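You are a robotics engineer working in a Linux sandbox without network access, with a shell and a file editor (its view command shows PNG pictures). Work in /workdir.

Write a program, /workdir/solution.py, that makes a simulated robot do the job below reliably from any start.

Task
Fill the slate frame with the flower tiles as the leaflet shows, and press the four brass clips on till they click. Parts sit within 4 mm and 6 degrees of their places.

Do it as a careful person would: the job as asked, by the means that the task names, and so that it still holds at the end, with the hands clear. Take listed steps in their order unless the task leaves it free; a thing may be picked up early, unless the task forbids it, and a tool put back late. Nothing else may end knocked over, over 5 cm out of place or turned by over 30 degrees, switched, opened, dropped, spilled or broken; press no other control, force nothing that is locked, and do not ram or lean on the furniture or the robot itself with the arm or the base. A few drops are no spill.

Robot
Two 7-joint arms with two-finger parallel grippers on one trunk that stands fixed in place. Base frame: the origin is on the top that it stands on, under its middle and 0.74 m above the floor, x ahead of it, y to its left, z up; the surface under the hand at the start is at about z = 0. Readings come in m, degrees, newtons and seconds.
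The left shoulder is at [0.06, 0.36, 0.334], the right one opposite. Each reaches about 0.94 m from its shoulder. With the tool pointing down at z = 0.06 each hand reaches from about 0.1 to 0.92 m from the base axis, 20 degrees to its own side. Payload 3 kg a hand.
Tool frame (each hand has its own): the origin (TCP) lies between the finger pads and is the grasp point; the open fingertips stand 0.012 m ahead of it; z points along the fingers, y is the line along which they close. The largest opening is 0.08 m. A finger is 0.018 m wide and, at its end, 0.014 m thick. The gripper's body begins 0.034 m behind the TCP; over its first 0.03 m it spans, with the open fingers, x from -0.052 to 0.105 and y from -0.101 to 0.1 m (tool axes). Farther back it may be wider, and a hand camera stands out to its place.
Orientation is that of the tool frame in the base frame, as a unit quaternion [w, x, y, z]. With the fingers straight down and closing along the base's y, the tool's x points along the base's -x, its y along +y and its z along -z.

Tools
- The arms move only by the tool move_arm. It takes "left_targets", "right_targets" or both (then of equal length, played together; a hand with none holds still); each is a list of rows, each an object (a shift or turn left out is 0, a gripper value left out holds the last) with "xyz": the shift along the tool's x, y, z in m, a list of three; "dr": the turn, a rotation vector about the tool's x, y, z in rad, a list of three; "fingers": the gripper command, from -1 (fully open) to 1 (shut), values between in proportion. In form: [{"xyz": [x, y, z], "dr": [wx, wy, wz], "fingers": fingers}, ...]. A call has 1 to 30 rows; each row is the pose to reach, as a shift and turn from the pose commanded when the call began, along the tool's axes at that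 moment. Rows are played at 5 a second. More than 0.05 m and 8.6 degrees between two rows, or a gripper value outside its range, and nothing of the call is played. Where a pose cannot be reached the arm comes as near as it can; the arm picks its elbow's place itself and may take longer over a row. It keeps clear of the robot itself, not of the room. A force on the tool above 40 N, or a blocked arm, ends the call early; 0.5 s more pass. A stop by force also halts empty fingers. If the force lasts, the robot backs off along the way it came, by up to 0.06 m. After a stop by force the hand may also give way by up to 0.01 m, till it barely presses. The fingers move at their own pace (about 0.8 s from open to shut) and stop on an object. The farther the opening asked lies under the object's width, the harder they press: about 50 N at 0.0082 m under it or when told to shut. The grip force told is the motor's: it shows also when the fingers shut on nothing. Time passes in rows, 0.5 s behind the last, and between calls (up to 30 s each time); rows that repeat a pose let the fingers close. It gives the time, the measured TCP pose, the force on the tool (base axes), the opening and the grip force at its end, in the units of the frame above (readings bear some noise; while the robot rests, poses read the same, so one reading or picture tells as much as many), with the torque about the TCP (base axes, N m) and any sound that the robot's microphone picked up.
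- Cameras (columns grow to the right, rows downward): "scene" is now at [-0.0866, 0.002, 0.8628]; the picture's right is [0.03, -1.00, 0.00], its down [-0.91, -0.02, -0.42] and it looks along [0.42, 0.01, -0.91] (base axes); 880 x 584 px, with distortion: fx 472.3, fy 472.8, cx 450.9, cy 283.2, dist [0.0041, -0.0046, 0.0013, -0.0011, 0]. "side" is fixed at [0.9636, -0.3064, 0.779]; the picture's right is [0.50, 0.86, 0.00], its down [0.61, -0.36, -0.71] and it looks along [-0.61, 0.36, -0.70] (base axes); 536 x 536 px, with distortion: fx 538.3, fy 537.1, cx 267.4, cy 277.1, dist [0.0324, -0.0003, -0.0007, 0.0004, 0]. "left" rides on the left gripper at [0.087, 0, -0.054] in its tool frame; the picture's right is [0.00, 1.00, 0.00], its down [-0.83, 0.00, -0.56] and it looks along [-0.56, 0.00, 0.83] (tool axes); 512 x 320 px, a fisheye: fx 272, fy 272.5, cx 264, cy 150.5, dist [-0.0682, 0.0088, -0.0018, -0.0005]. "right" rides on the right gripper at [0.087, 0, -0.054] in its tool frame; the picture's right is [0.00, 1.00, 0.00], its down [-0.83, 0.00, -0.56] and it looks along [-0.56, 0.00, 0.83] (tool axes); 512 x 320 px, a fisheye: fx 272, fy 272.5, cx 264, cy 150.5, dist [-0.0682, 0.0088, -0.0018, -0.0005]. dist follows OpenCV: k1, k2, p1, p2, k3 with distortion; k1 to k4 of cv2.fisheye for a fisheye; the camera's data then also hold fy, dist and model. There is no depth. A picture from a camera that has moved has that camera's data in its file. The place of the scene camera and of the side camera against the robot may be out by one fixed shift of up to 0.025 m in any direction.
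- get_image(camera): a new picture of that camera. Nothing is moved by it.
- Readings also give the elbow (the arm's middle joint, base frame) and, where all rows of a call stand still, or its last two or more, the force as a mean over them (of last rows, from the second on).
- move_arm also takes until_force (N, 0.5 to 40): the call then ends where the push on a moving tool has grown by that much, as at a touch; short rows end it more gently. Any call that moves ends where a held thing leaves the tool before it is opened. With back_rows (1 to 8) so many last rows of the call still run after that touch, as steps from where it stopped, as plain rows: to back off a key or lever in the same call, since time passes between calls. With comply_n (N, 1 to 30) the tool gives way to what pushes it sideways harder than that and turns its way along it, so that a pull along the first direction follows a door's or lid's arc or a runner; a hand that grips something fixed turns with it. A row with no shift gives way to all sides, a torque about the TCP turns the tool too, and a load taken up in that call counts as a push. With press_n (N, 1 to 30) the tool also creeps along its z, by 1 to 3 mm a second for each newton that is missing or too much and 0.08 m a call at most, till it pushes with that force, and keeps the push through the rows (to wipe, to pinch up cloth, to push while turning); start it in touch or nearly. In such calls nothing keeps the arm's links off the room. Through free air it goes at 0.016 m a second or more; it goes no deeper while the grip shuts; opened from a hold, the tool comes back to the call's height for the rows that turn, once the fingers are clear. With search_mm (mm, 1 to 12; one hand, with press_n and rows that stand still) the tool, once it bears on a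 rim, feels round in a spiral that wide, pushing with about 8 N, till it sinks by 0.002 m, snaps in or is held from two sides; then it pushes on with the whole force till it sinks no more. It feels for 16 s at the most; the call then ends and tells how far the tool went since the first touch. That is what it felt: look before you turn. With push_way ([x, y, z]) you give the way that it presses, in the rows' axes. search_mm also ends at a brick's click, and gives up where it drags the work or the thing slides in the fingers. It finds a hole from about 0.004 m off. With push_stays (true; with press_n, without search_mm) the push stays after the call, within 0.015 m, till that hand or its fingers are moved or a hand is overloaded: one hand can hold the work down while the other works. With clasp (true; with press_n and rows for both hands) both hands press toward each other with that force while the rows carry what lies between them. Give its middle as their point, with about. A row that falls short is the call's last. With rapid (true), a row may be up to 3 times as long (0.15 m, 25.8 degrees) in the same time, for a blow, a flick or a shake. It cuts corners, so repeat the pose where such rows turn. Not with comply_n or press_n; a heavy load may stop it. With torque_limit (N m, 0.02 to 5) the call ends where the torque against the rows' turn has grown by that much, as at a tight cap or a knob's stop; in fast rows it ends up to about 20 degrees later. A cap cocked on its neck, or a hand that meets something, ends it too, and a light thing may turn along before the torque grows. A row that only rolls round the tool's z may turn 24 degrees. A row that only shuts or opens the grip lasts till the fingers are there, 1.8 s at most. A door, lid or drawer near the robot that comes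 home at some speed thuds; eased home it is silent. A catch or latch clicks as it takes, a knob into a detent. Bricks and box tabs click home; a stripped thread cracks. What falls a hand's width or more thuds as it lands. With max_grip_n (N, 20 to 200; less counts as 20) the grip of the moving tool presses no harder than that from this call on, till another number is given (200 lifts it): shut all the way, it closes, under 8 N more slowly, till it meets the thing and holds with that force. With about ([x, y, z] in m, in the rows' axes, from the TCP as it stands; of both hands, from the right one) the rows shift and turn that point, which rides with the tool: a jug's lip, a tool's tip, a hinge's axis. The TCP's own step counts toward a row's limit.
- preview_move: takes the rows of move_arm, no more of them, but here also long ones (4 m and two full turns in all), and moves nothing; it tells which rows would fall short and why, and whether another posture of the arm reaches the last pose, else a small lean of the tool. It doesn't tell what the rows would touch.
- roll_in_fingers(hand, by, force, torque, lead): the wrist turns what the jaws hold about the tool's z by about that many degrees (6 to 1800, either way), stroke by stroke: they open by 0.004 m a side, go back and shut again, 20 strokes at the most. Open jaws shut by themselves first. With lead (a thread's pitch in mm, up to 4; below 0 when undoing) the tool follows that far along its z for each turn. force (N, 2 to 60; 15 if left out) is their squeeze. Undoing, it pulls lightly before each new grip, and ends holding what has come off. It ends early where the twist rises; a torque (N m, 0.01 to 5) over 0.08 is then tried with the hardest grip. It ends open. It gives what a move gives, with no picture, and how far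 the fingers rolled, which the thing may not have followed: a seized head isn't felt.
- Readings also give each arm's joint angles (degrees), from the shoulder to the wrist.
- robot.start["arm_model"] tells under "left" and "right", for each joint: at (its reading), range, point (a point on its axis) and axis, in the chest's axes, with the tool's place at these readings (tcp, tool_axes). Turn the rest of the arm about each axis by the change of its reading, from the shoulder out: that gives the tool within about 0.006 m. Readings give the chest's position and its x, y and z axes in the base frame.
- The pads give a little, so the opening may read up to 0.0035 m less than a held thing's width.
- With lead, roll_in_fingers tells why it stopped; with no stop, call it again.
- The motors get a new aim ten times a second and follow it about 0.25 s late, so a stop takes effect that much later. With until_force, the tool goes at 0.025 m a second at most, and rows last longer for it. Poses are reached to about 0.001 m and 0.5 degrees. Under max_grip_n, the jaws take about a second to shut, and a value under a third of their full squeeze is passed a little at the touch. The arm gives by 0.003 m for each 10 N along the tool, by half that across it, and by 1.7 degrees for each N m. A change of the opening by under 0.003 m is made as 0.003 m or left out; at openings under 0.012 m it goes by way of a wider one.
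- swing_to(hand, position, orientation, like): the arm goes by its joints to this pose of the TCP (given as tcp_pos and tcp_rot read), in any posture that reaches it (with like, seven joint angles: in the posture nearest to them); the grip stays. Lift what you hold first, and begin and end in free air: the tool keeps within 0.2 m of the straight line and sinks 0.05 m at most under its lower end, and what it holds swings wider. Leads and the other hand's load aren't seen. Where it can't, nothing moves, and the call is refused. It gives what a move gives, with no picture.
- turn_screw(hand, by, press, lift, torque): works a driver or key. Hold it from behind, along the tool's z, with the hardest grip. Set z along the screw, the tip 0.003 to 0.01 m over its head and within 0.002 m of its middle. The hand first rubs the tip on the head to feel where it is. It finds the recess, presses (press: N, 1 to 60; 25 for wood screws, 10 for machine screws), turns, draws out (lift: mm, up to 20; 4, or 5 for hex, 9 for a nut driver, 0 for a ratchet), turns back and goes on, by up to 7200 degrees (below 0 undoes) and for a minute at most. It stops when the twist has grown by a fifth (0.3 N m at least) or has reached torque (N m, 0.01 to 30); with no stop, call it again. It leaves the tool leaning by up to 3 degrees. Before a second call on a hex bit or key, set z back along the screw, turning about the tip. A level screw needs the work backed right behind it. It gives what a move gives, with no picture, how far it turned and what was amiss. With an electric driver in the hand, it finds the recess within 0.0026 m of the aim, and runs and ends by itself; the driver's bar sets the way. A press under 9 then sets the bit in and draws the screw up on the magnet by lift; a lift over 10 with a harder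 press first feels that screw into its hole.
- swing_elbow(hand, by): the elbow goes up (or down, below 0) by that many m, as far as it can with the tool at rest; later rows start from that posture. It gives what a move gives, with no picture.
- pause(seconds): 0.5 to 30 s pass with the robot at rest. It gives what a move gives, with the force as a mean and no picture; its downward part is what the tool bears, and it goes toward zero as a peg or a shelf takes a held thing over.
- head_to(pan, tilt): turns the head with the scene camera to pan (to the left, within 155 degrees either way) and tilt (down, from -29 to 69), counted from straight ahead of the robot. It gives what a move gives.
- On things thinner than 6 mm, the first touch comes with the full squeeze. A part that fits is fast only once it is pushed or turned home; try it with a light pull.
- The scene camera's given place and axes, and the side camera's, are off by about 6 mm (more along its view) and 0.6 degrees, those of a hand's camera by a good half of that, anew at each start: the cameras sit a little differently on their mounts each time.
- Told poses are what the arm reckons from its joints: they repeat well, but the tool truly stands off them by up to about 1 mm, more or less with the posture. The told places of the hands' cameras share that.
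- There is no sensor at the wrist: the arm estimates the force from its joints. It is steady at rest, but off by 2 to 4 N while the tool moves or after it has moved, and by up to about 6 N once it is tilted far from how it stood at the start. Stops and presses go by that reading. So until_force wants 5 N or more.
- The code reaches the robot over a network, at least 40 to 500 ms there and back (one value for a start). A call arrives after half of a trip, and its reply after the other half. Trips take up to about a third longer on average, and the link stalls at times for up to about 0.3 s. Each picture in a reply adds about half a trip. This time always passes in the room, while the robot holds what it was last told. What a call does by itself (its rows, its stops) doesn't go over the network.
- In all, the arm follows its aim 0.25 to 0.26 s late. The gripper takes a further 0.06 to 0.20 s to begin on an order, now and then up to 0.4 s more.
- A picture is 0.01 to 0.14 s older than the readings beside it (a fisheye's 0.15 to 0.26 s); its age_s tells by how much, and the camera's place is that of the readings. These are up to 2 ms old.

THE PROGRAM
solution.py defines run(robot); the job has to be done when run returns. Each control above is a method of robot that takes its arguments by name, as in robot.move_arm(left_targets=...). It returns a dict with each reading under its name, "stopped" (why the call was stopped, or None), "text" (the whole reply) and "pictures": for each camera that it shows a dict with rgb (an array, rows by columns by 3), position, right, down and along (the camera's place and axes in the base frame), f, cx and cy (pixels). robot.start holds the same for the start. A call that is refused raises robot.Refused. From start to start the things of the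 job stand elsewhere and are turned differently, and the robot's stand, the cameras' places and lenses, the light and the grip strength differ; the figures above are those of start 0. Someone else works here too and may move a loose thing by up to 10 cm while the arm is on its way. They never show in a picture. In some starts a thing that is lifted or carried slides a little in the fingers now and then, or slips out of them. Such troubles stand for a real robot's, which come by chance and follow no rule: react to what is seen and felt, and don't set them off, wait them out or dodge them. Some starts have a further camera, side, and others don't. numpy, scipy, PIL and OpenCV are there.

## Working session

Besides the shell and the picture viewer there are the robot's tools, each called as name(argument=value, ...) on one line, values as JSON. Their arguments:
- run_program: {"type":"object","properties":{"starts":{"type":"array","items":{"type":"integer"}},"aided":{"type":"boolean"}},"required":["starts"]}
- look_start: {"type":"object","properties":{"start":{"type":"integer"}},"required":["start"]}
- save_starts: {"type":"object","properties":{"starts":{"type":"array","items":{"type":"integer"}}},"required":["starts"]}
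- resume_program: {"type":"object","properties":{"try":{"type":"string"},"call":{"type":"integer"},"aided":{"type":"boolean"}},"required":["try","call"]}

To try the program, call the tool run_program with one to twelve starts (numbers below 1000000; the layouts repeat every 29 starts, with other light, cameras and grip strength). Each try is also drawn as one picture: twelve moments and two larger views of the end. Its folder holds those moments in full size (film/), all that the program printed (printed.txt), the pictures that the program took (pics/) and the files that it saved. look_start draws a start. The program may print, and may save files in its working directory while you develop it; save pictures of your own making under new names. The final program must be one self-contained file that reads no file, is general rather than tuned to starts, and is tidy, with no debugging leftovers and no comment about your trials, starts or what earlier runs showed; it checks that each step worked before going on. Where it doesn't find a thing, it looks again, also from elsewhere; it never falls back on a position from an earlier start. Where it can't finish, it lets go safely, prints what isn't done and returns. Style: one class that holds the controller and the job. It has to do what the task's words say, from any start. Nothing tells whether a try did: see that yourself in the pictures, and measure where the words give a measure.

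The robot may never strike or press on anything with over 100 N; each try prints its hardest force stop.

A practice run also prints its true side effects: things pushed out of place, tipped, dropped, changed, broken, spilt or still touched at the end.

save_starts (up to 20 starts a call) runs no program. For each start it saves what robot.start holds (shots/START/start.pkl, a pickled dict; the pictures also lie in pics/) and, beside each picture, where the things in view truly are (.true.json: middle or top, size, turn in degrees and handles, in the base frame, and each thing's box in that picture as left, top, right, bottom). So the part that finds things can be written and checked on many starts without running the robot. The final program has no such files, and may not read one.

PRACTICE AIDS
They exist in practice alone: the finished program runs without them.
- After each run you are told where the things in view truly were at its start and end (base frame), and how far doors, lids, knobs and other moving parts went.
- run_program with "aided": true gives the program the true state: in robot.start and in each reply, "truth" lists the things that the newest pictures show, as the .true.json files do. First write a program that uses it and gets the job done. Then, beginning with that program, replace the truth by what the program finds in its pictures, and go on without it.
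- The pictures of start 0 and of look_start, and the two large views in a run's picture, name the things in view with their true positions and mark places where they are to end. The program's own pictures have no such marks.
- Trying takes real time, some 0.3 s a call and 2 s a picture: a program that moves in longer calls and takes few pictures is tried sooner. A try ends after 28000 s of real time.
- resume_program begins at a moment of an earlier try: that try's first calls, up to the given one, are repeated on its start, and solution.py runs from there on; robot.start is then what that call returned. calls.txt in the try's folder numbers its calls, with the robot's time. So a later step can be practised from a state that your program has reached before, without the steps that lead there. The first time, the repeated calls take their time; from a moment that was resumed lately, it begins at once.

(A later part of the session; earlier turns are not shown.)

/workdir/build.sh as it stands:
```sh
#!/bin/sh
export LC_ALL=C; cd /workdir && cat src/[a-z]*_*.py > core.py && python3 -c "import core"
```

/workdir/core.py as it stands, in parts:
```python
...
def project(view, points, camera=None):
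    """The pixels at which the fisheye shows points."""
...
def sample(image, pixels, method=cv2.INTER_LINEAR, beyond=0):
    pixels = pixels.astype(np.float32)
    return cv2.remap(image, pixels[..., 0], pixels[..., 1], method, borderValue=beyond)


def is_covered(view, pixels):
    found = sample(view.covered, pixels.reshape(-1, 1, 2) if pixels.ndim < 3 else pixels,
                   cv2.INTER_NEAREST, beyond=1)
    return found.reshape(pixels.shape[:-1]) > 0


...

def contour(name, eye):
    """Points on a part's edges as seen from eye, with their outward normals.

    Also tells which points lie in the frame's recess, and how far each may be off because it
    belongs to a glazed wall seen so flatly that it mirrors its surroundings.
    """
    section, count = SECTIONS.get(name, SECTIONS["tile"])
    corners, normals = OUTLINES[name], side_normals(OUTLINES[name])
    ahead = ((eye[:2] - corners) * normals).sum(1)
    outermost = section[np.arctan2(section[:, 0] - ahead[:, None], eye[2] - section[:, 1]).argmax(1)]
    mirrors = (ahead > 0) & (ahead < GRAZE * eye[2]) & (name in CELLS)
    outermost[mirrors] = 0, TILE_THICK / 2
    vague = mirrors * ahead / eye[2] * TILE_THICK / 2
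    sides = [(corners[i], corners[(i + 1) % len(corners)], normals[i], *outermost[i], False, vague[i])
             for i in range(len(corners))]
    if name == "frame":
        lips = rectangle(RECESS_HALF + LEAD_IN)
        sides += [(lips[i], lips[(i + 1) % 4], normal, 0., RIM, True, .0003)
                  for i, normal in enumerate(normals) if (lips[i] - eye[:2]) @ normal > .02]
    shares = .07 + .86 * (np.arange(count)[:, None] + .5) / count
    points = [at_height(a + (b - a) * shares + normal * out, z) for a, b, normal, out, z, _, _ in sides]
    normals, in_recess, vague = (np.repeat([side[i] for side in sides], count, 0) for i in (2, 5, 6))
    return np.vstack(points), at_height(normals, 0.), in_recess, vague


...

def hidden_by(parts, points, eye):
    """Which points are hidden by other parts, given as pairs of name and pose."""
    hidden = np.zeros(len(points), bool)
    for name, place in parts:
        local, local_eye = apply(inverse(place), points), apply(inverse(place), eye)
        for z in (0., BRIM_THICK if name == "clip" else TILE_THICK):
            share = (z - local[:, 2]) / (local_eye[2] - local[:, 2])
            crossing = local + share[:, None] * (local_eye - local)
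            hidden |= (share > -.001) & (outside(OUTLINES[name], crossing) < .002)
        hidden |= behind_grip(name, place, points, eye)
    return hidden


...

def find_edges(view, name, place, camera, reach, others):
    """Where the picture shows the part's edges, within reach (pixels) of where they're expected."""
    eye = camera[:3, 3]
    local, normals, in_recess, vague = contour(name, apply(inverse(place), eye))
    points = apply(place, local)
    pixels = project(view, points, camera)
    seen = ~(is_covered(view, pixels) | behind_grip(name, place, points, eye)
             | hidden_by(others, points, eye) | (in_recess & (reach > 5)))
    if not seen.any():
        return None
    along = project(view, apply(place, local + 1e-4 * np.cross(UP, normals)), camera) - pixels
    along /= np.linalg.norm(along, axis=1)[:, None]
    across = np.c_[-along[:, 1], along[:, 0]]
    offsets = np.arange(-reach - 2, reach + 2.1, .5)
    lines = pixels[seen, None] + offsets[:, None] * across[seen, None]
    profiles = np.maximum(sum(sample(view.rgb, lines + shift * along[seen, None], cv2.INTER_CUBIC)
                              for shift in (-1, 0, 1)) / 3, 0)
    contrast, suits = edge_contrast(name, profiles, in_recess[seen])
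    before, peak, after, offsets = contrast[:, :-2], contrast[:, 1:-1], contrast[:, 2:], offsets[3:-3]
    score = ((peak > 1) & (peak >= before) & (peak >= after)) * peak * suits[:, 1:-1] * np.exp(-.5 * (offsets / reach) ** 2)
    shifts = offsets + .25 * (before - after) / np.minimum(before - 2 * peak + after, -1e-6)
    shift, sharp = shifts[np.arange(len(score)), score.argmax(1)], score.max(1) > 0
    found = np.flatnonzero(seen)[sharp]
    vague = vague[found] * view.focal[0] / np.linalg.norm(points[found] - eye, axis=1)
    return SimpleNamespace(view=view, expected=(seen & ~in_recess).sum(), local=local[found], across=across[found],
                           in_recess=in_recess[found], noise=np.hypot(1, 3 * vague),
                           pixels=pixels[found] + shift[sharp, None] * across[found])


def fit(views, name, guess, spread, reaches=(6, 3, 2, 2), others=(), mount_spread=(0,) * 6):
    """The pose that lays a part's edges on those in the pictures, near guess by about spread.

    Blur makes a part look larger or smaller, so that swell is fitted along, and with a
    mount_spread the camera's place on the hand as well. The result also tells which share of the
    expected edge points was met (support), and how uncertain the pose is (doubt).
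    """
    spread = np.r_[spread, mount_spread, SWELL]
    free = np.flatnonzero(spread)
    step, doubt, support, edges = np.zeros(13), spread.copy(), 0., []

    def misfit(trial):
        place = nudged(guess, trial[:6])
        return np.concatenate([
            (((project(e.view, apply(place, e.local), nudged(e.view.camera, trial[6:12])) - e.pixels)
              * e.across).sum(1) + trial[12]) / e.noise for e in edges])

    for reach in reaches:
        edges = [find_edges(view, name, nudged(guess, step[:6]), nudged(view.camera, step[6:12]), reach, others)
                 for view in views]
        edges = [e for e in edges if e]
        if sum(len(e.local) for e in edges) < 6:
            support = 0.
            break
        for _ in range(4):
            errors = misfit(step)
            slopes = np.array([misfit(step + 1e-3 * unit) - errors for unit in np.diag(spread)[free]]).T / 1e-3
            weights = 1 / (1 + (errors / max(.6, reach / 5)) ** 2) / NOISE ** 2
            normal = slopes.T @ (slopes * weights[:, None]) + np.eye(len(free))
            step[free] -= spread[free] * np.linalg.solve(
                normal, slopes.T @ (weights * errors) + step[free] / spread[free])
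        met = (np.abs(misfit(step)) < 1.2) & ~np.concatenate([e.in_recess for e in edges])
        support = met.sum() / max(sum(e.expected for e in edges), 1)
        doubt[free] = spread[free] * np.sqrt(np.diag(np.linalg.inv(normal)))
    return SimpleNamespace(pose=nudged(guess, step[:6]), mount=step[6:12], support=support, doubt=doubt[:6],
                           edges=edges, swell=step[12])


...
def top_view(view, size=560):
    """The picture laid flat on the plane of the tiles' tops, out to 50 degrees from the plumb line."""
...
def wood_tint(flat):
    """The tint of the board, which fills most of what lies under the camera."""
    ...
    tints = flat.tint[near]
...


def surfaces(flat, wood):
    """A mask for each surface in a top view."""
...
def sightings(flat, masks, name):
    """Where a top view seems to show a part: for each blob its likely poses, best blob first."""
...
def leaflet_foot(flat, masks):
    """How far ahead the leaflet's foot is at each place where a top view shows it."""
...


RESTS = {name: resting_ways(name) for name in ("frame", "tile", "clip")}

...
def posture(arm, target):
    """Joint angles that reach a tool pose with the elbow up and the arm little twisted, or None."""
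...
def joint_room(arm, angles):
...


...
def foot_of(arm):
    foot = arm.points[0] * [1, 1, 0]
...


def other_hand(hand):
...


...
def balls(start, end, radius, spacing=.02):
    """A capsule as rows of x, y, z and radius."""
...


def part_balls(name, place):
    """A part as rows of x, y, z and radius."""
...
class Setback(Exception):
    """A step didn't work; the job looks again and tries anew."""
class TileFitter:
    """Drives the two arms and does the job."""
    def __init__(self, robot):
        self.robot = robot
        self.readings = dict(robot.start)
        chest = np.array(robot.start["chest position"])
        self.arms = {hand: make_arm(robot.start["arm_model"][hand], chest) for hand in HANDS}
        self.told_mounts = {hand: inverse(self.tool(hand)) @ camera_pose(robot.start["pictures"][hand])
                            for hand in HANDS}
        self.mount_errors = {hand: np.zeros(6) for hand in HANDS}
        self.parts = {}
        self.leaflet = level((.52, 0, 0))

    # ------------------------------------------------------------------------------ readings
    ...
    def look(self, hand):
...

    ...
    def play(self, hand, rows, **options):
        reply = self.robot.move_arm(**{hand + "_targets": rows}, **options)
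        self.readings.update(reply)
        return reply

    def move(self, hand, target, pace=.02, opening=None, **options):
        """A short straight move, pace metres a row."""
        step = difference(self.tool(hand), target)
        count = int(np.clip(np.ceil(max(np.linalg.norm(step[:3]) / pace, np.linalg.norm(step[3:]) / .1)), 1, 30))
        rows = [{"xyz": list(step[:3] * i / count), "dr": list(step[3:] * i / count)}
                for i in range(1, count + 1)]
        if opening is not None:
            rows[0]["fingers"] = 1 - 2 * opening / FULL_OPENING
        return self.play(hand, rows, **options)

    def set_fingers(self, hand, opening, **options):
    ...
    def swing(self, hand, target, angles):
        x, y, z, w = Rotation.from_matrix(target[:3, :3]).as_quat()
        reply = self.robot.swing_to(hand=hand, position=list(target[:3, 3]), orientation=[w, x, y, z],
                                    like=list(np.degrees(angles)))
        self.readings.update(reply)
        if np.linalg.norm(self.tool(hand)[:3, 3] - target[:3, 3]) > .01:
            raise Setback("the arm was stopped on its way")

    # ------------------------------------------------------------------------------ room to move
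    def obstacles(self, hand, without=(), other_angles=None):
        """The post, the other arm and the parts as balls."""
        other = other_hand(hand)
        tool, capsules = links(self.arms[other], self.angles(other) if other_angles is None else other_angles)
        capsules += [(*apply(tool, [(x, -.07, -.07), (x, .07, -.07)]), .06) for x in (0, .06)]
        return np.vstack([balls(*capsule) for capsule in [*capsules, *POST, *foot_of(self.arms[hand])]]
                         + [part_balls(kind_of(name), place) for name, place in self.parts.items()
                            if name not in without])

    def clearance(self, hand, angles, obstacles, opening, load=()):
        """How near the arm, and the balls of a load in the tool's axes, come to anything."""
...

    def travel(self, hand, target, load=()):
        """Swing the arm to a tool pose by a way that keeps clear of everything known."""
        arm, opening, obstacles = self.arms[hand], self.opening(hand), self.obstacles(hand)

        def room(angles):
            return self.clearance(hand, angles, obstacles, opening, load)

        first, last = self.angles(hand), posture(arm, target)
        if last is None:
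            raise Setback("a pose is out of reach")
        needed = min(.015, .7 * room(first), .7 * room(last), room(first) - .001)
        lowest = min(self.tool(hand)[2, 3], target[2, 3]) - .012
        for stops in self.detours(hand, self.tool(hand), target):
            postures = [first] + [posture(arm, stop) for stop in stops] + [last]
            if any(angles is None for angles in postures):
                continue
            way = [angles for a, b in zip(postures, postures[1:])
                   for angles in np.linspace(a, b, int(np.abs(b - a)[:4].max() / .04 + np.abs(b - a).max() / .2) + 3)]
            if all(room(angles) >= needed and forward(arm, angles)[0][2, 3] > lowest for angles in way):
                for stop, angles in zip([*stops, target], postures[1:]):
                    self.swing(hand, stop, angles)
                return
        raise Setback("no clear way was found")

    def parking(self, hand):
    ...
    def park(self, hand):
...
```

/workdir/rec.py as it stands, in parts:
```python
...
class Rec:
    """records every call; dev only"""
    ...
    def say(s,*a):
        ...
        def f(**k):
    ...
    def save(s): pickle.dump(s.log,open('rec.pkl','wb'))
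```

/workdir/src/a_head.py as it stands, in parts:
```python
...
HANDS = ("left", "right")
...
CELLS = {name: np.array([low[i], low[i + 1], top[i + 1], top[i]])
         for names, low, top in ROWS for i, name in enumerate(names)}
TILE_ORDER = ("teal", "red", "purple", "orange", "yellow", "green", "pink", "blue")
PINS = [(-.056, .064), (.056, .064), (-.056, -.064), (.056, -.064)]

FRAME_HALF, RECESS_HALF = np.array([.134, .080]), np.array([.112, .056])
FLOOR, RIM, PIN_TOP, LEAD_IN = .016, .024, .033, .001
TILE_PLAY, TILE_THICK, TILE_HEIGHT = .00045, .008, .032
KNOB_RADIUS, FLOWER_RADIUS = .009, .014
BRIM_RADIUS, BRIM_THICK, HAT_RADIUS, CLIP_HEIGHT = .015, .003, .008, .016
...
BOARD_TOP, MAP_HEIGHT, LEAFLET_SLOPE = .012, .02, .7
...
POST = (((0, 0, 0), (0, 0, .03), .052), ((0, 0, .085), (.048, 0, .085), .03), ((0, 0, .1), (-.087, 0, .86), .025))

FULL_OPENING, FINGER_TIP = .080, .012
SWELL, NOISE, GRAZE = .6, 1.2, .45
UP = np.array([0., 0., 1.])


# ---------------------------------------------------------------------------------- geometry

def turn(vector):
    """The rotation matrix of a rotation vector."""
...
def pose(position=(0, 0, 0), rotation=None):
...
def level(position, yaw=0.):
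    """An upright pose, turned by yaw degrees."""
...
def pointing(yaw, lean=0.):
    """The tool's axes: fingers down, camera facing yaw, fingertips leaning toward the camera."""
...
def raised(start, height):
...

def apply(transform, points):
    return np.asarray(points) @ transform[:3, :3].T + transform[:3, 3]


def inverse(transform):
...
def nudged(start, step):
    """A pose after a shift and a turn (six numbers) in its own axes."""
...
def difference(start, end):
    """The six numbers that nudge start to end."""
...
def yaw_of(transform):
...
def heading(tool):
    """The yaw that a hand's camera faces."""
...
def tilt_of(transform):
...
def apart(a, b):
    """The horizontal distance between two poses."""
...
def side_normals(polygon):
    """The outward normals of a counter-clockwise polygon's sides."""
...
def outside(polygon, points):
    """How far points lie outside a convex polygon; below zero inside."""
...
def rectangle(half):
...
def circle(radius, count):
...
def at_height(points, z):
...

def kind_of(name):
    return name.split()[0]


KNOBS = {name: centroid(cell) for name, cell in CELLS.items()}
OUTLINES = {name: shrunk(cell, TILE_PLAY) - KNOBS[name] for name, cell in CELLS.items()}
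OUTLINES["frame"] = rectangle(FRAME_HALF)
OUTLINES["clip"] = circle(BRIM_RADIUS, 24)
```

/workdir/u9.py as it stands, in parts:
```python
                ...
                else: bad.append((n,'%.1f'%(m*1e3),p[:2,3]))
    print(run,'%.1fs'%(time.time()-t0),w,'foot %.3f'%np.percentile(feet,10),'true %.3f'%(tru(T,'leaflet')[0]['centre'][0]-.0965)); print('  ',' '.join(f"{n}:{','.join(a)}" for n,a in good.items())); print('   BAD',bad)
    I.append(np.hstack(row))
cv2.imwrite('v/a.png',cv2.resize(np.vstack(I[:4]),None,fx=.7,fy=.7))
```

```bash
cd /workdir
python3 - <<'E'
import re
p='src/b_vision.py'; s=open(p).read()
s=s.replace('''def contour(name, eye):
    """Points on a part's edges as seen from eye, with their outward normals.

    Also tells which points lie in the frame's recess, and how far each may be off because it
    belongs to a glazed wall seen so flatly that it mirrors its surroundings.
    """''','''def contour(name, eye, hemmed):
    """Points on a part's edges as seen from eye, with their outward normals.

    Of a tile's hemmed sides only the top edge shows. Also tells which points lie in the frame's
    recess, and how far each may be off because it belongs to a glazed wall seen so flatly that it
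    mirrors its surroundings.
    """''')
s=s.replace('''    vague = mirrors * ahead / eye[2] * TILE_THICK / 2
''','''    vague = mirrors * ahead / eye[2] * TILE_THICK / 2
    outermost[hemmed], vague[hemmed] = (-.0002, TILE_THICK - .0002), 0
''')
s=s.replace('def find_edges(view, name, place, camera, reach, others):','def find_edges(view, name, place, camera, reach, others, hemmed):')
s=s.replace('contour(name, apply(inverse(place), eye))','contour(name, apply(inverse(place), eye), hemmed)')
s=s.replace('''def hidden_by(parts, points, eye):
    """Which points are hidden by other parts, given as pairs of name and pose."""
    hidden = np.zeros(len(points), bool)
    for name, place in parts:
        local, local_eye = apply(inverse(place), points), apply(inverse(place), eye)
        for z in (0., BRIM_THICK if name == "clip" else TILE_THICK):
            share = (z - local[:, 2]) / (local_eye[2] - local[:, 2])
            crossing = local + share[:, None] * (local_eye - local)
            hidden |= (share > -.001) & (outside(OUTLINES[name], crossing) < .002)
''','''def hidden_by(parts, points, eye):
    """Which points are hidden by tiles and clips, given as pairs of name and pose."""
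    hidden = np.zeros(len(points), bool)
    for name, place in parts:
        local, local_eye = apply(inverse(place), points), apply(inverse(place), eye)
        for z in (0., BRIM_THICK if name == "clip" else TILE_THICK):
            share = (z - local[:, 2]) / (local_eye[2] - local[:, 2])
            crossing = local + share[:, None] * (local_eye - local)
            hidden |= (z - local[:, 2] > .0025) & (outside(OUTLINES[name], crossing) < .002)
''')
s=s.replace('''def fit(views, name, guess, spread, reaches=(6, 3, 2, 2), others=(), mount_spread=(0,) * 6):
    """The pose that lays a part's edges on those in the pictures, near guess by about spread.

    Blur makes a part look larger or smaller, so that swell is fitted along, and with a
    mount_spread the camera's place on the hand as well. The result also tells which share of the
    expected edge points was met (support), and how uncertain the pose is (doubt).
    """
    spread = np.r_[spread, mount_spread, SWELL]
    free = np.flatnonzero(spread)
    step, doubt, support, edges = np.zeros(13), spread.copy(), 0., []

    def misfit(trial):
        place = nudged(guess, trial[:6])
''','''def fit(views, name, guess, spread, reaches=(6, 3, 2, 2), others=(), hemmed=(), pivot=None, mount_spread=(0,) * 6):
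    """The pose that lays a part's edges on those in the pictures.

    It may differ from the guess by about spread: shifts and turns in the axes of the pivot, or in
    the part's own. Blur makes a part look larger or smaller, so that swell is fitted along, and
    with a mount_spread the camera's place on the hand as well. The result also tells which share
    of the expected edge points was met (support), and how uncertain the pose is (doubt).
    """
    spread = np.r_[spread, mount_spread, SWELL]
    free = np.flatnonzero(spread)
    step, doubt, support, edges = np.zeros(13), spread.copy(), 0., []
    pivot = guess if pivot is None else pivot
    offset = inverse(pivot) @ guess

    def posed(trial):
        return nudged(pivot, trial[:6]) @ offset

    def misfit(trial):
        place = posed(trial)
''')
s=s.replace('''find_edges(view, name, nudged(guess, step[:6]), nudged(view.camera, step[6:12]), reach, others)''','''find_edges(view, name, posed(step), nudged(view.camera, step[6:12]), reach, others, list(hemmed))''')
s=s.replace('SimpleNamespace(pose=nudged(guess, step[:6]), mount','SimpleNamespace(pose=posed(step), mount')
open(p,'w').write(s)

p='src/a_head.py'; s=open(p).read()
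s=s.replace('''PINS = [(-.056, .064), (.056, .064), (-.056, -.064), (.056, -.064)]
''','''PINS = [(-.056, .064), (.056, .064), (-.056, -.064), (.056, -.064)]
CLIPS = tuple(f"clip {number}" for number in range(1, len(PINS) + 1))
# The slate's darkest flecks, which tell the frame's two ends apart.
FLECKS = np.array([(.004, -.026), (-.020, -.033), (.063, .008), (.055, -.033)])
''')
s=s.replace('''FULL_OPENING, FINGER_TIP = .080, .012
''','''FULL_OPENING, FINGER_TIP = .080, .012
# How the parts are taken: the grasp point's height, the width in the grip, and the openings to
# approach and to let go.
TILE_GRIP = SimpleNamespace(height=.024, widths=(.021, .032), approach=.044, release=.036)
CLIP_GRIP = SimpleNamespace(height=.0165, widths=(.012, .019), approach=.029, release=.025)
HOVER, CARRY_HEIGHT, TOUCH = .065, .072, 9
''')
s=s.replace('''def apply(transform, points):''','''def backed(tool, distance):
    return tool @ pose(-UP * distance)


def apply(transform, points):''')
s=s.replace('''def kind_of(name):
    return name.split()[0]
''','''def kind_of(name):
    return name.split()[0]


def grip_of(name):
    return TILE_GRIP if name in CELLS else CLIP_GRIP
''')
open(p,'w').write(s)

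p='src/d_control.py'; s=open(p).read()
s=s.replace('''        self.parts = {}
        self.leaflet = level((.52, 0, 0))
''','''        self.aims = {hand: self.tool(hand) for hand in HANDS}
        self.woods = {}
        self.leaflet = level((.52, 0, 0))
        self.parts = {}
        self.fitted = []
        self.load = None
        self.tried = []
''')
s=s.replace('''        self.readings.update(reply)
        return reply
''','''        self.readings.update(reply)
        if reply["stopped"] or "press_n" in options:
            self.aims[hand] = self.tool(hand)
        return reply
''')
s=s.replace('''        step = difference(self.tool(hand), target)
''','''        step, self.aims[hand] = difference(self.aims[hand], target), target
''')
s=s.replace('''    def move(self, hand, target, pace=.02, opening=None, **options):''','''    def move(self, hand, target, pace=.02, **options):''')
s=s.replace('''        if opening is not None:
            rows[0]["fingers"] = 1 - 2 * opening / FULL_OPENING
''','')
s=s.replace('''        reply = self.robot.swing_to(hand=hand, position=list(target[:3, 3]), orientation=[w, x, y, z],
                                    like=list(np.degrees(angles)))
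        self.readings.update(reply)
        if np.linalg.norm(self.tool(hand)[:3, 3] - target[:3, 3]) > .01:
            raise Setback("the arm was stopped on its way")
''','''        try:
            self.readings.update(self.robot.swing_to(hand=hand, position=list(target[:3, 3]),
                                                     orientation=[w, x, y, z], like=list(np.degrees(angles))))
        except self.robot.Refused:
            raise Setback("the arm found no way to a pose") from None
        self.aims[hand] = target
        if np.linalg.norm(self.tool(hand)[:3, 3] - target[:3, 3]) > .004:
            self.aims[hand] = self.tool(hand)
            raise Setback("the arm was stopped on its way")
''')
s=s.replace('''        return np.vstack([balls(*capsule) for capsule in [*capsules, *POST, *foot_of(self.arms[hand])]]
''','''        return np.vstack([balls(start, end, radius + .02) for start, end, radius in capsules]
                         + [balls(*capsule) for capsule in [*POST, *foot_of(self.arms[hand])]]
''')
s=s.replace('''    def travel(self, hand, target, load=()):
        """Swing the arm to a tool pose by a way that keeps clear of everything known."""
        arm, opening, obstacles = self.arms[hand], self.opening(hand), self.obstacles(hand)
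''','''    def travel(self, hand, target):
        """Swing the arm to a tool pose by a way that keeps clear of everything known."""
        arm, opening, obstacles = self.arms[hand], self.opening(hand), self.obstacles(hand)
        load = part_balls(kind_of(self.load.name), self.load.held) if self.load and self.load.hand == hand else ()
''')
open(p,'w').write(s)

p='src/bb_find.py'; s=open(p).read()
s=s.replace('''RESTS = {name''','''def fleck_contrast(view, frame):
    """How much darker the frame's floor is at its flecks than it would be the other way round."""
    spots = np.array([FLECKS, -FLECKS]).reshape(-1, 1, 2)
    shades = []
    for radii in ((.001, .002, .003), (.008, .010, .012)):
        points = spots + np.vstack([circle(radius, 16) for radius in radii])
        pixels = project(view, apply(frame, np.dstack([points, np.full(points.shape[:2], FLOOR)])))
        shades.append(np.log(sample(view.rgb, pixels).mean(2) + 1).mean(1))
    darker = np.clip(shades[1] - shades[0], -.03, .03) * ~is_covered(view, pixels).any(1)
    return darker[:len(FLECKS)].sum() - darker[len(FLECKS):].sum()


RESTS = {name''')
open(p,'w').write(s)
E
cat > src/e_look.py <<'E'

    def take_turn(self, hand):
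        """Get the other arm out of this one's way."""
        self.park(other_hand(hand))

    # ------------------------------------------------------------------------------ looking

    def gaze(self, hand, targets):
        """A picture from the first of some tool poses that the arm gets to, as a list of one or none."""
        for target in targets:
            angles = posture(self.arms[hand], target)
            if angles is None or self.clearance(hand, angles, self.obstacles(hand), self.opening(hand)) < .015:
                continue
            try:
                self.travel(hand, target)
            except Setback:
                continue
            return [self.look(hand)]
        return []

    def others(self, name):
        """The tiles and clips that may hide some of a part."""
        found = [(kind_of(other), place) for other, place in self.parts.items() if other not in (name, "frame")]
        if self.load and self.load.name != name:
            found.append((kind_of(self.load.name), self.tool(self.load.hand) @ self.load.held))
        return found

    def settled(self, views, name, guess, reaches=(8, 4, 2, 2)):
        """A part's fit from a rough guess. It is taken to lie flat if it seems to, on a known height."""
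        kind = kind_of(name)
        others = [(other, place) for other, place in self.others(name) if .025 < apart(place, guess) < .2]
        spread = {"frame": (.01, .01, .003, .05, .05, .05), "clip": (.004, .004, 0, 0, 0, 0)}.get(
            kind, (.005, .005, .004, .15, .15, .1))
        found = fit(views, kind, guess, spread, reaches, others)
        height = min((0., BOARD_TOP, BOARD_TOP + FLOOR, BOARD_TOP + RIM), key=lambda z: abs(z - found.pose[2, 3]))
        found.flat = False
        if tilt_of(found.pose) < (3 if kind == "frame" else 7):
            eye, origin = views[-1].camera[:3, 3], found.pose[:3, 3]
            upright = level(eye + (origin - eye) * (eye[2] - height) / (eye[2] - origin[2]), yaw_of(found.pose))
            flat = fit(views, kind, upright, np.multiply(spread, (1, 1, 0, 0, 0, 1)), (4, 2, 2), others)
            if flat.support > found.support - .12:
                found, flat.flat = flat, True
        return found

    def recognise(self, hand, view, name):
        """What a picture shows that is shaped and coloured like a part, as fits with a merit."""
        if not hasattr(view, "masks"):
            view.flat = top_view(view)
            view.masks = surfaces(view.flat, self.woods[hand])
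        found = []
        for poses in sightings(view.flat, view.masks, kind_of(name))[:6 if name in CLIPS else 3]:
            x, y, _ = poses[0][0][:3, 3]
            if not (.08 < x < self.leaflet[0, 3] + .01 and abs(y) < .7):
                continue
            for guess, misfit in poses:
                if misfit < min(poses[0][1] + .0007, .006):
                    result = self.settled([view], name, guess)
                    slant = np.linalg.norm(guess[:2, 3] - view.camera[:2, 3]) / view.camera[2, 3]
                    result.merit = result.support - 100 * misfit - .2 * slant
                    found += [result] * bool(result.support > .5)
        return sorted(found, key=lambda result: -result.merit)

    def overview(self, hand, shift):
        """Pictures straight down on this hand's half of the board."""
        self.take_turn(hand)
        self.set_fingers(hand, 0.)
        side, views = np.sign(self.arms[hand].points[0, 1]), []
        for y in (.39, .13):
            views += self.gaze(hand, [pose((x + shift[0], side * y + shift[1], .3), pointing(0, 32)) for x in (.37, .41)])
        for view in views:
            view.flat = top_view(view)
        if views:
            self.woods.setdefault(hand, wood_tint(views[-1].flat))
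        for view in views:
            view.masks = surfaces(view.flat, self.woods[hand])
        return [(hand, view) for view in views]

    def survey(self, names):
        """Find parts on the board, looking from other places too while some are missing."""
        names, views = list(names), []
        for shift in ((0, 0), (-.04, .08), (.03, -.08)):
            views += [item for hand in HANDS for item in self.overview(hand, shift)]
            feet = np.concatenate([[]] + [leaflet_foot(view.flat, view.masks) for _, view in views])
            if len(feet) > 50:
                self.leaflet = level((np.percentile(feet, 10), 0, 0))
            for name in names:
                self.parts.pop(name, None)
            seen = {}
            for name in names:
                kind = kind_of(name)
                if kind not in seen:
                    seen[kind] = sorted((result for hand, view in views for result in self.recognise(hand, view, name)),
                                        key=lambda result: -result.merit)
                taken = [place for other, place in self.parts.items() if other != "frame" and name in CLIPS]
                free = [result for result in seen[kind] if all(apart(result.pose, place) > .027 for place in taken)]
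                if free:
                    self.parts[name] = free[0].pose
            if all(name in self.parts for name in names):
                return

    def circle_frame(self, hand):
        """Pictures of the frame from all the sides that the hand can turn to."""
        self.take_turn(hand)
        centre, foot = self.parts["frame"][:3, 3], self.arms[hand].points[0]
        bearing, views = np.arctan2(centre[1] - foot[1], centre[0] - foot[0]), []
        for offset in (-80, -10, 60, 130, 185):
            yaw = bearing - np.radians(offset) * np.sign(foot[1])
            views += self.gaze(hand, [
                pose(centre + turn(UP * yaw) @ [.02, 0, 0] + turn(UP * bearing) @ [out, 0, height],
                     pointing(np.degrees(yaw), lean))
                for height, out, lean in product((.15, .19), (0, .05, -.05), (10, 25))])
        return views

    def calibrate(self, hand):
        """Learn how the camera sits on the hand from pictures of the frame, and return them."""
        views = self.circle_frame(hand)
        frame = self.parts["frame"]
        frame = pose([*frame[:2, 3], BOARD_TOP], frame[:3, :3])
        found = fit(views, "frame", frame, (.01, .01, .0005, .05, .05, .05), (14, 8, 4, 2.5, 2.5),
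                    self.others("frame"), mount_spread=(.004,) * 3 + (.008,) * 3)
        if len(views) < 3 or found.support < .45:
            raise Setback("the frame wasn't seen well enough")
        self.mount_errors[hand] = difference(pose(), nudged(nudged(pose(), self.mount_errors[hand]), found.mount))
        self.place_frame(found.pose)
        for view in views:
            view.camera = nudged(view.camera, found.mount)
        return views

    def place_frame(self, frame):
        """Note where the frame is; what is fitted to it goes with it."""
        change = frame @ inverse(self.parts["frame"])
        for name in ("frame", *self.fitted):
            self.parts[name] = change @ self.parts[name]

    def follow_frame(self, view):
        """Bring the frame's place up to date from a picture."""
        for reaches, scale in (((5, 3, 2, 2), 1), ((20, 12, 6, 3, 2), 4)):
            found = fit([view], "frame", self.parts["frame"], (.002 * scale, .002 * scale, 0, 0, 0, .01 * scale),
                        reaches, self.others("frame"))
            if found.support > .45:
                self.place_frame(found.pose)
                return
        raise Setback("the frame isn't where it was")
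E
cat > src/f_job.py <<'E'

    # ------------------------------------------------------------------------------ planning

    def ease(self, hand, tool, obstacles, opening):
        """How much room the arm has at a tool pose and on the way in to it; below zero if none."""
        room = .03
        for back in (0, HOVER):
            angles = posture(self.arms[hand], backed(tool, back))
            if angles is None:
                return -1.
            room = min(room, self.clearance(hand, angles, obstacles, opening), .05 * joint_room(self.arms[hand], angles))
            if room < 0:
                break
        return room

    def grip(self, name, yaw, lean):
        """The tool's pose in a part's axes."""
        return pose(UP * grip_of(name).height, pointing(yaw, lean))

    def holds(self, name, place, ways, opening):
        """The ease of those ways (hand, yaw, lean) to hold a part at a place that leave room."""
        obstacles = {hand: self.obstacles(hand, [name], posture(self.arms[other_hand(hand)], self.parking(other_hand(hand))))
                     for hand in HANDS}
        eases = {way: self.ease(way[0], place @ self.grip(name, *way[1:]), obstacles[way[0]], opening) for way in ways}
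        return {way: ease for way, ease in eases.items() if ease > .002}

    def preferred(self, eases):
        """The easiest way, shunning those near one that has failed."""
        def merit(way):
            failures = sum(way[0] == hand and abs((way[1] - yaw + 180) % 360 - 180) < 25 for hand, yaw, _ in self.tried)
            return eases[way] * .4 ** failures / (1 + abs(way[2]) / 20)
        return max(eases, key=merit)

    def goal(self, name):
        if name in CELLS:
            return self.parts["frame"] @ pose([*KNOBS[name], FLOOR])
        return self.parts["frame"] @ pose([*PINS[CLIPS.index(name)], RIM])

    def direct_ways(self, name, place, at_goal):
        """The ways to take a part from a place that also serve at its goal."""
        if name in CLIPS:
            hands = {way[0] for way in at_goal}
            return self.holds(name, place, product(hands, range(0, 360, 15), [0]), CLIP_GRIP.approach)
        eases = self.holds(name, place, at_goal, TILE_GRIP.approach)
        return {way: min(ease, at_goal[way]) + .1 * (ease + at_goal[way]) for way, ease in eases.items()}

    def plan(self, name):
        """A way to take a part, whether it can go straight to its goal so, and the ways that serve there."""
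        at_goal = self.holds(name, self.goal(name), product(HANDS, range(0, 360, 15), [0]), grip_of(name).release)
        if not at_goal:
            raise Setback("no hand has room at the frame")
        place = self.parts[name]
        eases = self.direct_ways(name, place, at_goal) if tilt_of(place) < .1 else {}
        if eases and max(eases.values()) > .005:
            return self.preferred(eases), True, at_goal
        eases = {}
        for leans in ((0, 12, -12), (24, -24), (36, 45)):
            eases.update(self.holds(name, place, product(HANDS, range(0, 360, 15), leans), grip_of(name).approach))
            if max(eases.values(), default=0) > .008 and len(self.tried) < 2:
                break
        if not eases:
            raise Setback("no hand has room to take it")
        return self.preferred(eases), False, at_goal

    def free_spot(self, at_goal):
        """A pose on the board to set the load down at, so that it can be taken anew for its goal."""
        hand, name, held = self.load.hand, self.load.name, self.load.held
        frame, foot = self.parts["frame"], self.leaflet[0, 3]
        spots = np.array(list(product(foot - np.arange(.06, .29, .02), frame[1, 3] + np.arange(-.3, .31, .02))))
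        things = np.vstack([part_balls(kind_of(other), place) for other, place in self.parts.items()])
        room = (cdist(spots, things[:, :2]) - things[:, 3]).min(1) - np.linalg.norm(OUTLINES[kind_of(name)], axis=1).max()
        room[outside(OUTLINES["frame"], apply(inverse(frame), at_height(spots, 0.))) < 0] = -1
        obstacles = self.obstacles(hand)
        for i in np.argsort(.04 * np.abs(spots[:, 1]) - np.minimum(room, .025))[:40]:
            if room[i] < .004:
                continue
            places = [level([*spots[i], BOARD_TOP], yaw) for yaw in range(0, 360, 30)]
            eases = [self.ease(hand, place @ inverse(held), obstacles, grip_of(name).release) for place in places]
            for j in np.argsort(eases)[::-1][:4]:
                if eases[j] > .008 and max(self.direct_ways(name, places[j], at_goal).values(), default=0) > .005:
                    return places[j]
        raise Setback("no free spot was found on the board")

    # ------------------------------------------------------------------------------ handling

    def find_again(self, hand, name, views):
        """Bring a part's place up to date from close pictures; tell whether it lies flat."""
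        last = self.parts[name]
        found = self.settled(views, name, last)
        if len(views) == 1 or found.support < .7:
            rivals = [result for result in self.recognise(hand, views[-1], name) if name in CELLS
                      or all(apart(result.pose, place) > .027 for _, place in self.others(name))]
            found = max([found, *rivals], key=lambda result: result.support + .08 * (result is found))
        if found.support < .5:
            del self.parts[name]
            raise Setback("it isn't where it was")
        self.parts[name] = found.pose
        change = difference(last, found.pose)
        if np.linalg.norm(change[:3]) > .015 or np.linalg.norm(change[3:]) > .25:
            raise Setback("it lies otherwise than was thought")
        return found.flat

    def take(self, name, hand, grip):
        """Grasp a part and lift it; tell whether its place in the hand is known exactly."""
        self.take_turn(hand)
        self.set_fingers(hand, grip_of(name).approach)
        self.travel(hand, backed(self.parts[name] @ grip, HOVER))
        views = []
        for back in (.032, 0):
            views.append(self.look(hand))
            flat = self.find_again(hand, name, views)
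            if self.move(hand, backed(self.parts[name] @ grip, back), .005, until_force=TOUCH + 3)["stopped"]:
                raise Setback("the fingers met something")
        self.set_fingers(hand, 0.)
        narrowest, widest = grip_of(name).widths
        if not narrowest < self.opening(hand) < widest:
            raise Setback("the grasp missed")
        held = inverse(self.tool(hand)) @ self.parts.pop(name)
        held[1, 3] = 0.
        self.load = SimpleNamespace(name=name, hand=hand, held=held, width=self.opening(hand))
        self.measure_load(self.look(hand), (.002, .001, 0, 0, 0, .08 * (name in CELLS)), (16, 8, 4, 2, 2))
        self.lift(hand)
        return flat

    def lift(self, hand):
        """Raise the hand till what it may hold is above everything on the board."""
        tool = self.aims[hand]
        rise = CARRY_HEIGHT + TILE_GRIP.height - tool[2, 3]
        if rise > .002:
            self.move(hand, raised(tool, rise), .008)

    def measure_load(self, view, spread, reaches):
        """Bring the load's place in the hand up to date from a picture."""
        load = self.load
        if abs(self.opening(load.hand) - load.width) > .006:
            self.load = None
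            raise Setback("it slipped out of the fingers")
        found = fit([view], kind_of(load.name), view.tool @ load.held, spread, reaches, pivot=view.tool)
        if found.support > .4:
            load.held = inverse(view.tool) @ found.pose
        return found.support > .4

    def let_go(self):
        """Open the fingers and lift them off the load."""
        load, self.load = self.load, None
        self.parts[load.name] = self.tool(load.hand) @ load.held
        self.set_fingers(load.hand, grip_of(load.name).release)
        self.move(load.hand, backed(self.aims[load.hand], HOVER), .01)

    def lower(self, place, **options):
        """Bring the load down on a place till it touches; tell how far above the place that is."""
        hand, held = self.load.hand, self.load.held
        self.move(hand, raised(place, -.006) @ inverse(held), .003, until_force=TOUCH, **options)
        return (self.tool(hand) @ held)[2, 3] - place[2, 3]

    def set_down(self, at_goal):
        """Put the load on a free spot of the board."""
        hand, name, spot = self.load.hand, self.load.name, self.free_spot(at_goal)
        self.travel(hand, raised(spot, CARRY_HEIGHT - BOARD_TOP) @ inverse(self.load.held))
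        self.measure_load(self.look(hand), (.0005, .0005, .004, 0, .03, .01), (12, 6, 3, 2))
        self.move(hand, raised(spot, .012) @ inverse(self.load.held), .005, until_force=TOUCH)
        self.lower(spot)
        self.let_go()
        self.parts[name] = spot

    def turned_goal(self, yaw):
        return self.goal(self.load.name) @ level((0, 0, 0), yaw)

    def insert(self):
        """Put the load in its cell or on its pin."""
        hand, name, yaw = self.load.hand, self.load.name, 0
        if name in CLIPS:
            obstacles = self.obstacles(hand)
            yaw = max(range(0, 360, 15), key=lambda yaw: self.ease(
                hand, self.turned_goal(yaw) @ inverse(self.load.held), obstacles, CLIP_GRIP.release))
        goal = self.turned_goal(yaw)
        self.travel(hand, raised(goal, CARRY_HEIGHT - goal[2, 3]) @ inverse(self.load.held))
        for _ in range(2):
            view = self.look(hand)
            if not self.measure_load(view, (.0005, .0005, .004, 0, .03 * (name in CELLS), .01 * (name in CELLS)), (12, 6, 3, 2)):
                raise Setback("it can't be made out in the fingers")
            self.follow_frame(view)
            self.move(hand, raised(self.turned_goal(yaw), .013) @ inverse(self.load.held), .005, until_force=TOUCH)
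        goal = self.turned_goal(yaw)
        gap = self.lower(goal)
        self.robot.say("gap", name, gap)
        if gap > .0055:
            self.play(hand, [{}] * 2, press_n=10, search_mm=4)
            gap = (self.tool(hand) @ self.load.held)[2, 3] - goal[2, 3]
            self.robot.say("gap after search", name, gap)
        if gap > (.0025 if name in CELLS else .0055):
            raise Setback("it didn't go in")
        if name in CLIPS:
            self.press_home(hand)
        self.let_go()

    def press_home(self, hand):
        """Push the clip in the hand ever harder, till it clicks."""
        for _ in range(12):
            reply = self.move(hand, backed(self.aims[hand], -.002), .001)
            if reply.get("heard") in ("snap", "click"):
                return
            if reply["stopped"]:
                break
        raise Setback("it didn't click")

    def seat(self, name, views, spread):
        """A laid tile's fit, and whether it lies in its cell."""
        cell = CELLS[name]
        beside = (cell + np.roll(cell, -1, 0)) / 2 + .005 * side_normals(cell)
        hemmed = [i for i, point in enumerate(beside)
                  if all(outside(CELLS[other], point) > 0 for other in CELLS if other not in self.fitted)]
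        found = fit(views, name, self.goal(name), spread, others=self.others(name), hemmed=hemmed)
        off = difference(self.goal(name), found.pose)
        self.robot.say("seat", name, round(found.support, 2), (off * ([1e3] * 3 + [57.3] * 3)).round(1))
        return found.support > .4 and np.linalg.norm(off[:3]) < .003 and np.linalg.norm(off[3:]) < .07

    # ------------------------------------------------------------------------------ the job

    def fit_part(self, name):
        """One go at bringing a part to its goal, or to a spot from where the next go can."""
        if name not in self.parts:
            self.survey([part for part in ("frame", *TILE_ORDER, *CLIPS) if part not in self.fitted and part != "frame"])
        if name not in self.parts:
            raise Setback("it wasn't found")
        way, direct, at_goal = self.plan(name)
        self.robot.say("plan", name, way, direct)
        self.tried.append(way)
        hand = way[0]
        flat = self.take(name, hand, self.grip(name, *way[1:]))
        try:
            if direct and flat:
                self.insert()
        except Setback as setback:
            print(f"{name}: {setback}")
            if not self.load:
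                raise
            self.lift(hand)
        if self.load:
            self.set_down(at_goal)
            return
        if name in CELLS:
            view = self.look(hand)
            self.follow_frame(view)
            if not self.seat(name, [view], (.002, .002, 0, 0, 0, .03)):
                raise Setback("it doesn't lie in its cell")
        self.parts[name] = self.goal(name)
        self.fitted.append(name)

    def get_clear(self):
        """Let go of everything without dropping it, and lift both hands."""
        if self.load:
            hand = self.load.hand
            self.move(hand, raised(self.aims[hand], -.1), .004, until_force=TOUCH)
            self.let_go()
        for hand in HANDS:
            if self.tool(hand)[2, 3] < CARRY_HEIGHT + TILE_GRIP.height - .01:
                if self.readings[hand + "_grasp_force"] > 5:
                    self.set_fingers(hand, max(self.opening(hand) + .01, CLIP_GRIP.approach))
                self.move(hand, backed(self.aims[hand], .03), .01)
                self.lift(hand)

    def insist(self, label, step, is_done, goes=8):
        """Repeat a step till it is done, getting clear after each setback."""
        self.tried = []
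        for _ in range(goes):
            if is_done():
                break
            try:
                step()
            except Setback as setback:
                print(f"{label}: {setback}")
                self.get_clear()
        return is_done()

    def overhang(self):
        """How far the frame has to move ahead for all its pins to be well over the board."""
        return self.leaflet[0, 3] - .33 - apply(self.parts["frame"], at_height(PINS, RIM))[:, 0].min()

    def push_frame(self):
        """Slide the frame ahead, with the fingertips in its recess against the far wall."""
        frame = self.parts["frame"]
        normals = at_height(side_normals(rectangle(RECESS_HALF)), 0.)
        normal = normals[(normals @ frame[0, :3]).argmax()]
        tip = apply(frame, normal * (np.r_[RECESS_HALF, 0] - .014) + UP * (FLOOR + FINGER_TIP))
        way = frame[:3, :3] @ normal * [1, 1, 0]
        shift = way / way[0] * (self.overhang() + .012)
        yaw = np.degrees(np.arctan2(way[1], way[0]))
        options = [(hand, pose(tip, pointing(yaw + about))) for hand in HANDS for about in (0, 180)]

        def ease(option):
            hand, tool = option
            parked = posture(self.arms[other_hand(hand)], self.parking(other_hand(hand)))
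            obstacles = self.obstacles(hand, ["frame"], parked)
            return min(self.ease(hand, start, obstacles, .05) for start in (tool, pose(shift) @ tool))

        hand, tool = max(options, key=ease)
        self.take_turn(hand)
        self.set_fingers(hand, .05)
        self.travel(hand, raised(tool, HOVER))
        self.follow_frame(self.look(hand))
        tool = self.parts["frame"] @ inverse(frame) @ tool
        self.move(hand, raised(tool, .015), .005, until_force=TOUCH)
        self.move(hand, raised(tool, -.02), .003, until_force=TOUCH)
        if self.tool(hand)[2, 3] > BOARD_TOP + FLOOR + FINGER_TIP + .004:
            raise Setback("the fingers didn't get into the frame")
        self.move(hand, raised(self.aims[hand], .0015))
        self.move(hand, pose(shift) @ self.aims[hand], .004, until_force=20)
        self.move(hand, pose(-.002 * way) @ self.aims[hand])
        self.lift(hand)

    def prepare(self):
        """Find the frame, learn the cameras on it, and get it to rest firmly on the board."""
        self.survey(["frame", *TILE_ORDER])
        if "frame" not in self.parts:
            raise Setback("the frame wasn't found")
        views = [view for hand in HANDS for view in self.calibrate(hand)]
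        if self.overhang() > 0:
            self.push_frame()
            return
        frame = self.parts["frame"]
        evidence = sum(fleck_contrast(view, frame) for view in views) / len(views)
        self.robot.say("flecks", evidence, yaw_of(frame))
        if evidence + .005 * frame[0, 1] < 0:
            self.parts["frame"] = frame @ level((0, 0, 0), 180)
        self.survey([*TILE_ORDER, *CLIPS])
        self.ready = True

    def run(self):
        for hand in HANDS:
            self.move(hand, raised(self.tool(hand), max(0, .34 - self.tool(hand)[2, 3])), .04)
        self.ready = False
        if self.insist("frame", self.prepare, lambda: self.ready, 5):
            for name in (*TILE_ORDER, *CLIPS):
                if not self.insist(name, lambda: self.fit_part(name), lambda: name in self.fitted):
                    break
        for hand in HANDS:
            self.park(hand)
        missing = [name for name in (*TILE_ORDER, *CLIPS) if name not in self.fitted]
        print("Not done: " + ", ".join(missing) if missing else "All tiles and clips are fitted.")


def run(robot):
    TileFitter(robot).run()
E
cat > solution.py <<'E'
import sys; sys.path.insert(0,'/workdir')
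import importlib, traceback, builtins, time
import core; importlib.reload(core)
from rec import Rec
import diag
def run(robot):
    r=Rec(robot); f=core.TileFitter(r); core.print=lambda *a:(r.say('PRINT',*a),builtins.print(*a))
    diag.attach(f,r)
    try: f.run()
    except Exception: r.say(traceback.format_exc()); print(traceback.format_exc()[-600:])
    finally: r.save()
E
cat > diag.py <<'E'
"""dev only: logs estimates against the truth"""
import numpy as np, core, time
from core import *
U=np.array([1e3]*3+[57.3]*3)
def true_pose(t):
    n=t['name'].split()[0]
    if n in CELLS:
        mid=(OUTLINES[n].min(0)+OUTLINES[n].max(0))/2
        return level([*t['centre'][:2],t['centre'][2]-t['size'][2]/2],t['yaw'])@pose([*-mid,0])
    return level([*t['centre'][:2],t['centre'][2]-t['size'][2]/2],t['yaw'])
def err(r,name,p):
    T=[t for t in (r.truth or []) if {'frame':'slate'}.get(name,kind_of(name)) in t['name']]
    if not T: return ''
    t=min(T,key=lambda t:apart(true_pose(t),p)); g=true_pose(t)
    return 'ERR %s dyaw %.1f tilt %.0f/%d'%(((p[:3,3]-g[:3,3])*1e3).round(1),0 if 'clip' in name else (yaw_of(p)-yaw_of(g)+180)%360-180,tilt_of(p),t['tilt'])
def attach(f,r):
    np.set_printoptions(precision=2,suppress=True,linewidth=200)
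    fit0=core.fit; last={}
    def fit(*a,**k):
        last['r']=fit0(*a,**k); return last['r']
    core.fit=fit
    def wrap(n,after):
        g=getattr(f,n)
        def h(*a,**k):
            r.tag=n; t=time.process_time()
            try: return g(*a,**k)
            finally:
                try: r.say('#',n,'%.1fs'%(time.process_time()-t),after(*a,**k))
                except Exception as e: r.say('#',n,'diag',repr(e))
        setattr(f,n,h)
    wrap('survey',lambda names:'foot %.3f\n'%f.leaflet[0,3]+'\n'.join('#   %s %s %s'%(n,(f.parts[n][:3,3]*1e3).round(0),err(r,n,f.parts[n])) if n in f.parts else '#   %s MISSING'%n for n in names))
    wrap('calibrate',lambda h:'%s sup %.2f mount %s %s'%(h,last['r'].support,f.mount_errors[h]*U,err(r,'frame',f.parts['frame'])))
    wrap('follow_frame',lambda v:'sup %.2f doubt %s at %s %.2f %s'%(last['r'].support,(last['r'].doubt*U)[[0,1,5]],f.parts['frame'][:2,3]*1e3,yaw_of(f.parts['frame']),err(r,'frame',f.parts['frame'])))
    wrap('find_again',lambda h,n,v:'%s lastsup %.2f %s'%(n,last['r'].support,err(r,n,f.parts[n])))
    def ld(*a):
        l=f.load; d=difference(inverse(pose(UP*grip_of(l.name).height,pointing(heading(inverse(l.held))))),l.held)
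        return '%s sup %.2f doubt %s held %s head %.1f tilt %.1f %s'%(l.name,last['r'].support,last['r'].doubt*U,l.held[:3,3]*1e3,heading(inverse(l.held)),180-tilt_of(l.held),err(r,l.name,f.tool(l.hand)@l.held))
    wrap('measure_load',ld)
    wrap('plan',lambda n:n); wrap('free_spot',lambda *a:'')
E
./build.sh && echo ok
```

```text
ok
```

run_program(starts=[2], aided=true)

```text
start 2: the program ran to its end; ended at 442 s after 261 calls; force stops 0; side effects: none; picture: runs/016_start2/film.png
truly, at the start (base frame, m): slate frame middle [0.32, -0.07, 0.028], turned -90.0 degrees; green flower tile middle [0.18, -0.425, 0.021], turned 46.0 degrees; yellow flower tile middle [0.369, 0.125, 0.026], turned -125.0 degrees; blue flower tile middle [0.363, -0.274, 0.028], turned 0.0 degrees; pink flower tile middle [0.172, 0.246, 0.014], turned 94.0 degrees; red flower tile middle [0.218, -0.273, 0.026], turned 19.0 degrees; teal flower tile middle [0.431, 0.307, 0.028], turned -80.0 degrees; orange flower tile middle [0.167, -0.027, 0.014], turned -56.0 degrees; purple flower tile middle [0.42, -0.424, 0.028], turned -80.0 degrees; brass clip middle [0.467, 0.076, 0.02], turned 35.0 degrees; brass clip middle [0.489, -0.033, 0.02], turned 84.0 degrees; brass clip middle [0.454, -0.136, 0.02], turned -176.0 degrees; brass clip middle [0.456, 0.148, 0.02], turned 144.0 degrees; tile panel leaflet middle [0.652, -0.07, 0.133], turned -90.0 degrees; rubber stamp middle [0.848, -0.26, 0.179], turned -90.0 degrees; panel ware board middle [0.375, -0.07, 0.006], turned -90.0 degrees
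truly, at the end (base frame, m): slate frame middle [0.32, -0.07, 0.028], turned -90.0 degrees; green flower tile middle [0.18, -0.425, 0.021], turned 46.0 degrees; yellow flower tile middle [0.297, -0.042, 0.042], turned -90.0 degrees; blue flower tile middle [0.364, -0.274, 0.028], turned 0.0 degrees; pink flower tile middle [0.172, 0.246, 0.014], turned 94.0 degrees; red flower tile middle [0.344, 0.011, 0.042], turned -90.0 degrees; teal flower tile middle [0.344, -0.043, 0.044], turned -89.0 degrees; orange flower tile middle [0.344, -0.099, 0.042], turned -90.0 degrees; purple flower tile middle [0.348, -0.151, 0.044], turned -90.0 degrees; brass clip middle [0.467, 0.076, 0.02], turned 35.0 degrees; brass clip middle [0.489, -0.033, 0.02], turned 83.0 degrees; brass clip middle [0.454, -0.136, 0.02], turned -176.0 degrees; brass clip middle [0.456, 0.148, 0.02], turned 144.0 degrees
red: it didn't go in
orange: it isn't where it was
green: no hand has room to take it
green: no hand has room to take it
green: no hand has room to take it
green: no hand has room to take it
green: no hand has room to take it
green: no hand has room to take it
green: no hand has room to take it
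green: no hand has room to take it
Not done: green, pink, blue, clip 1, clip 2, clip 3, clip 4
```

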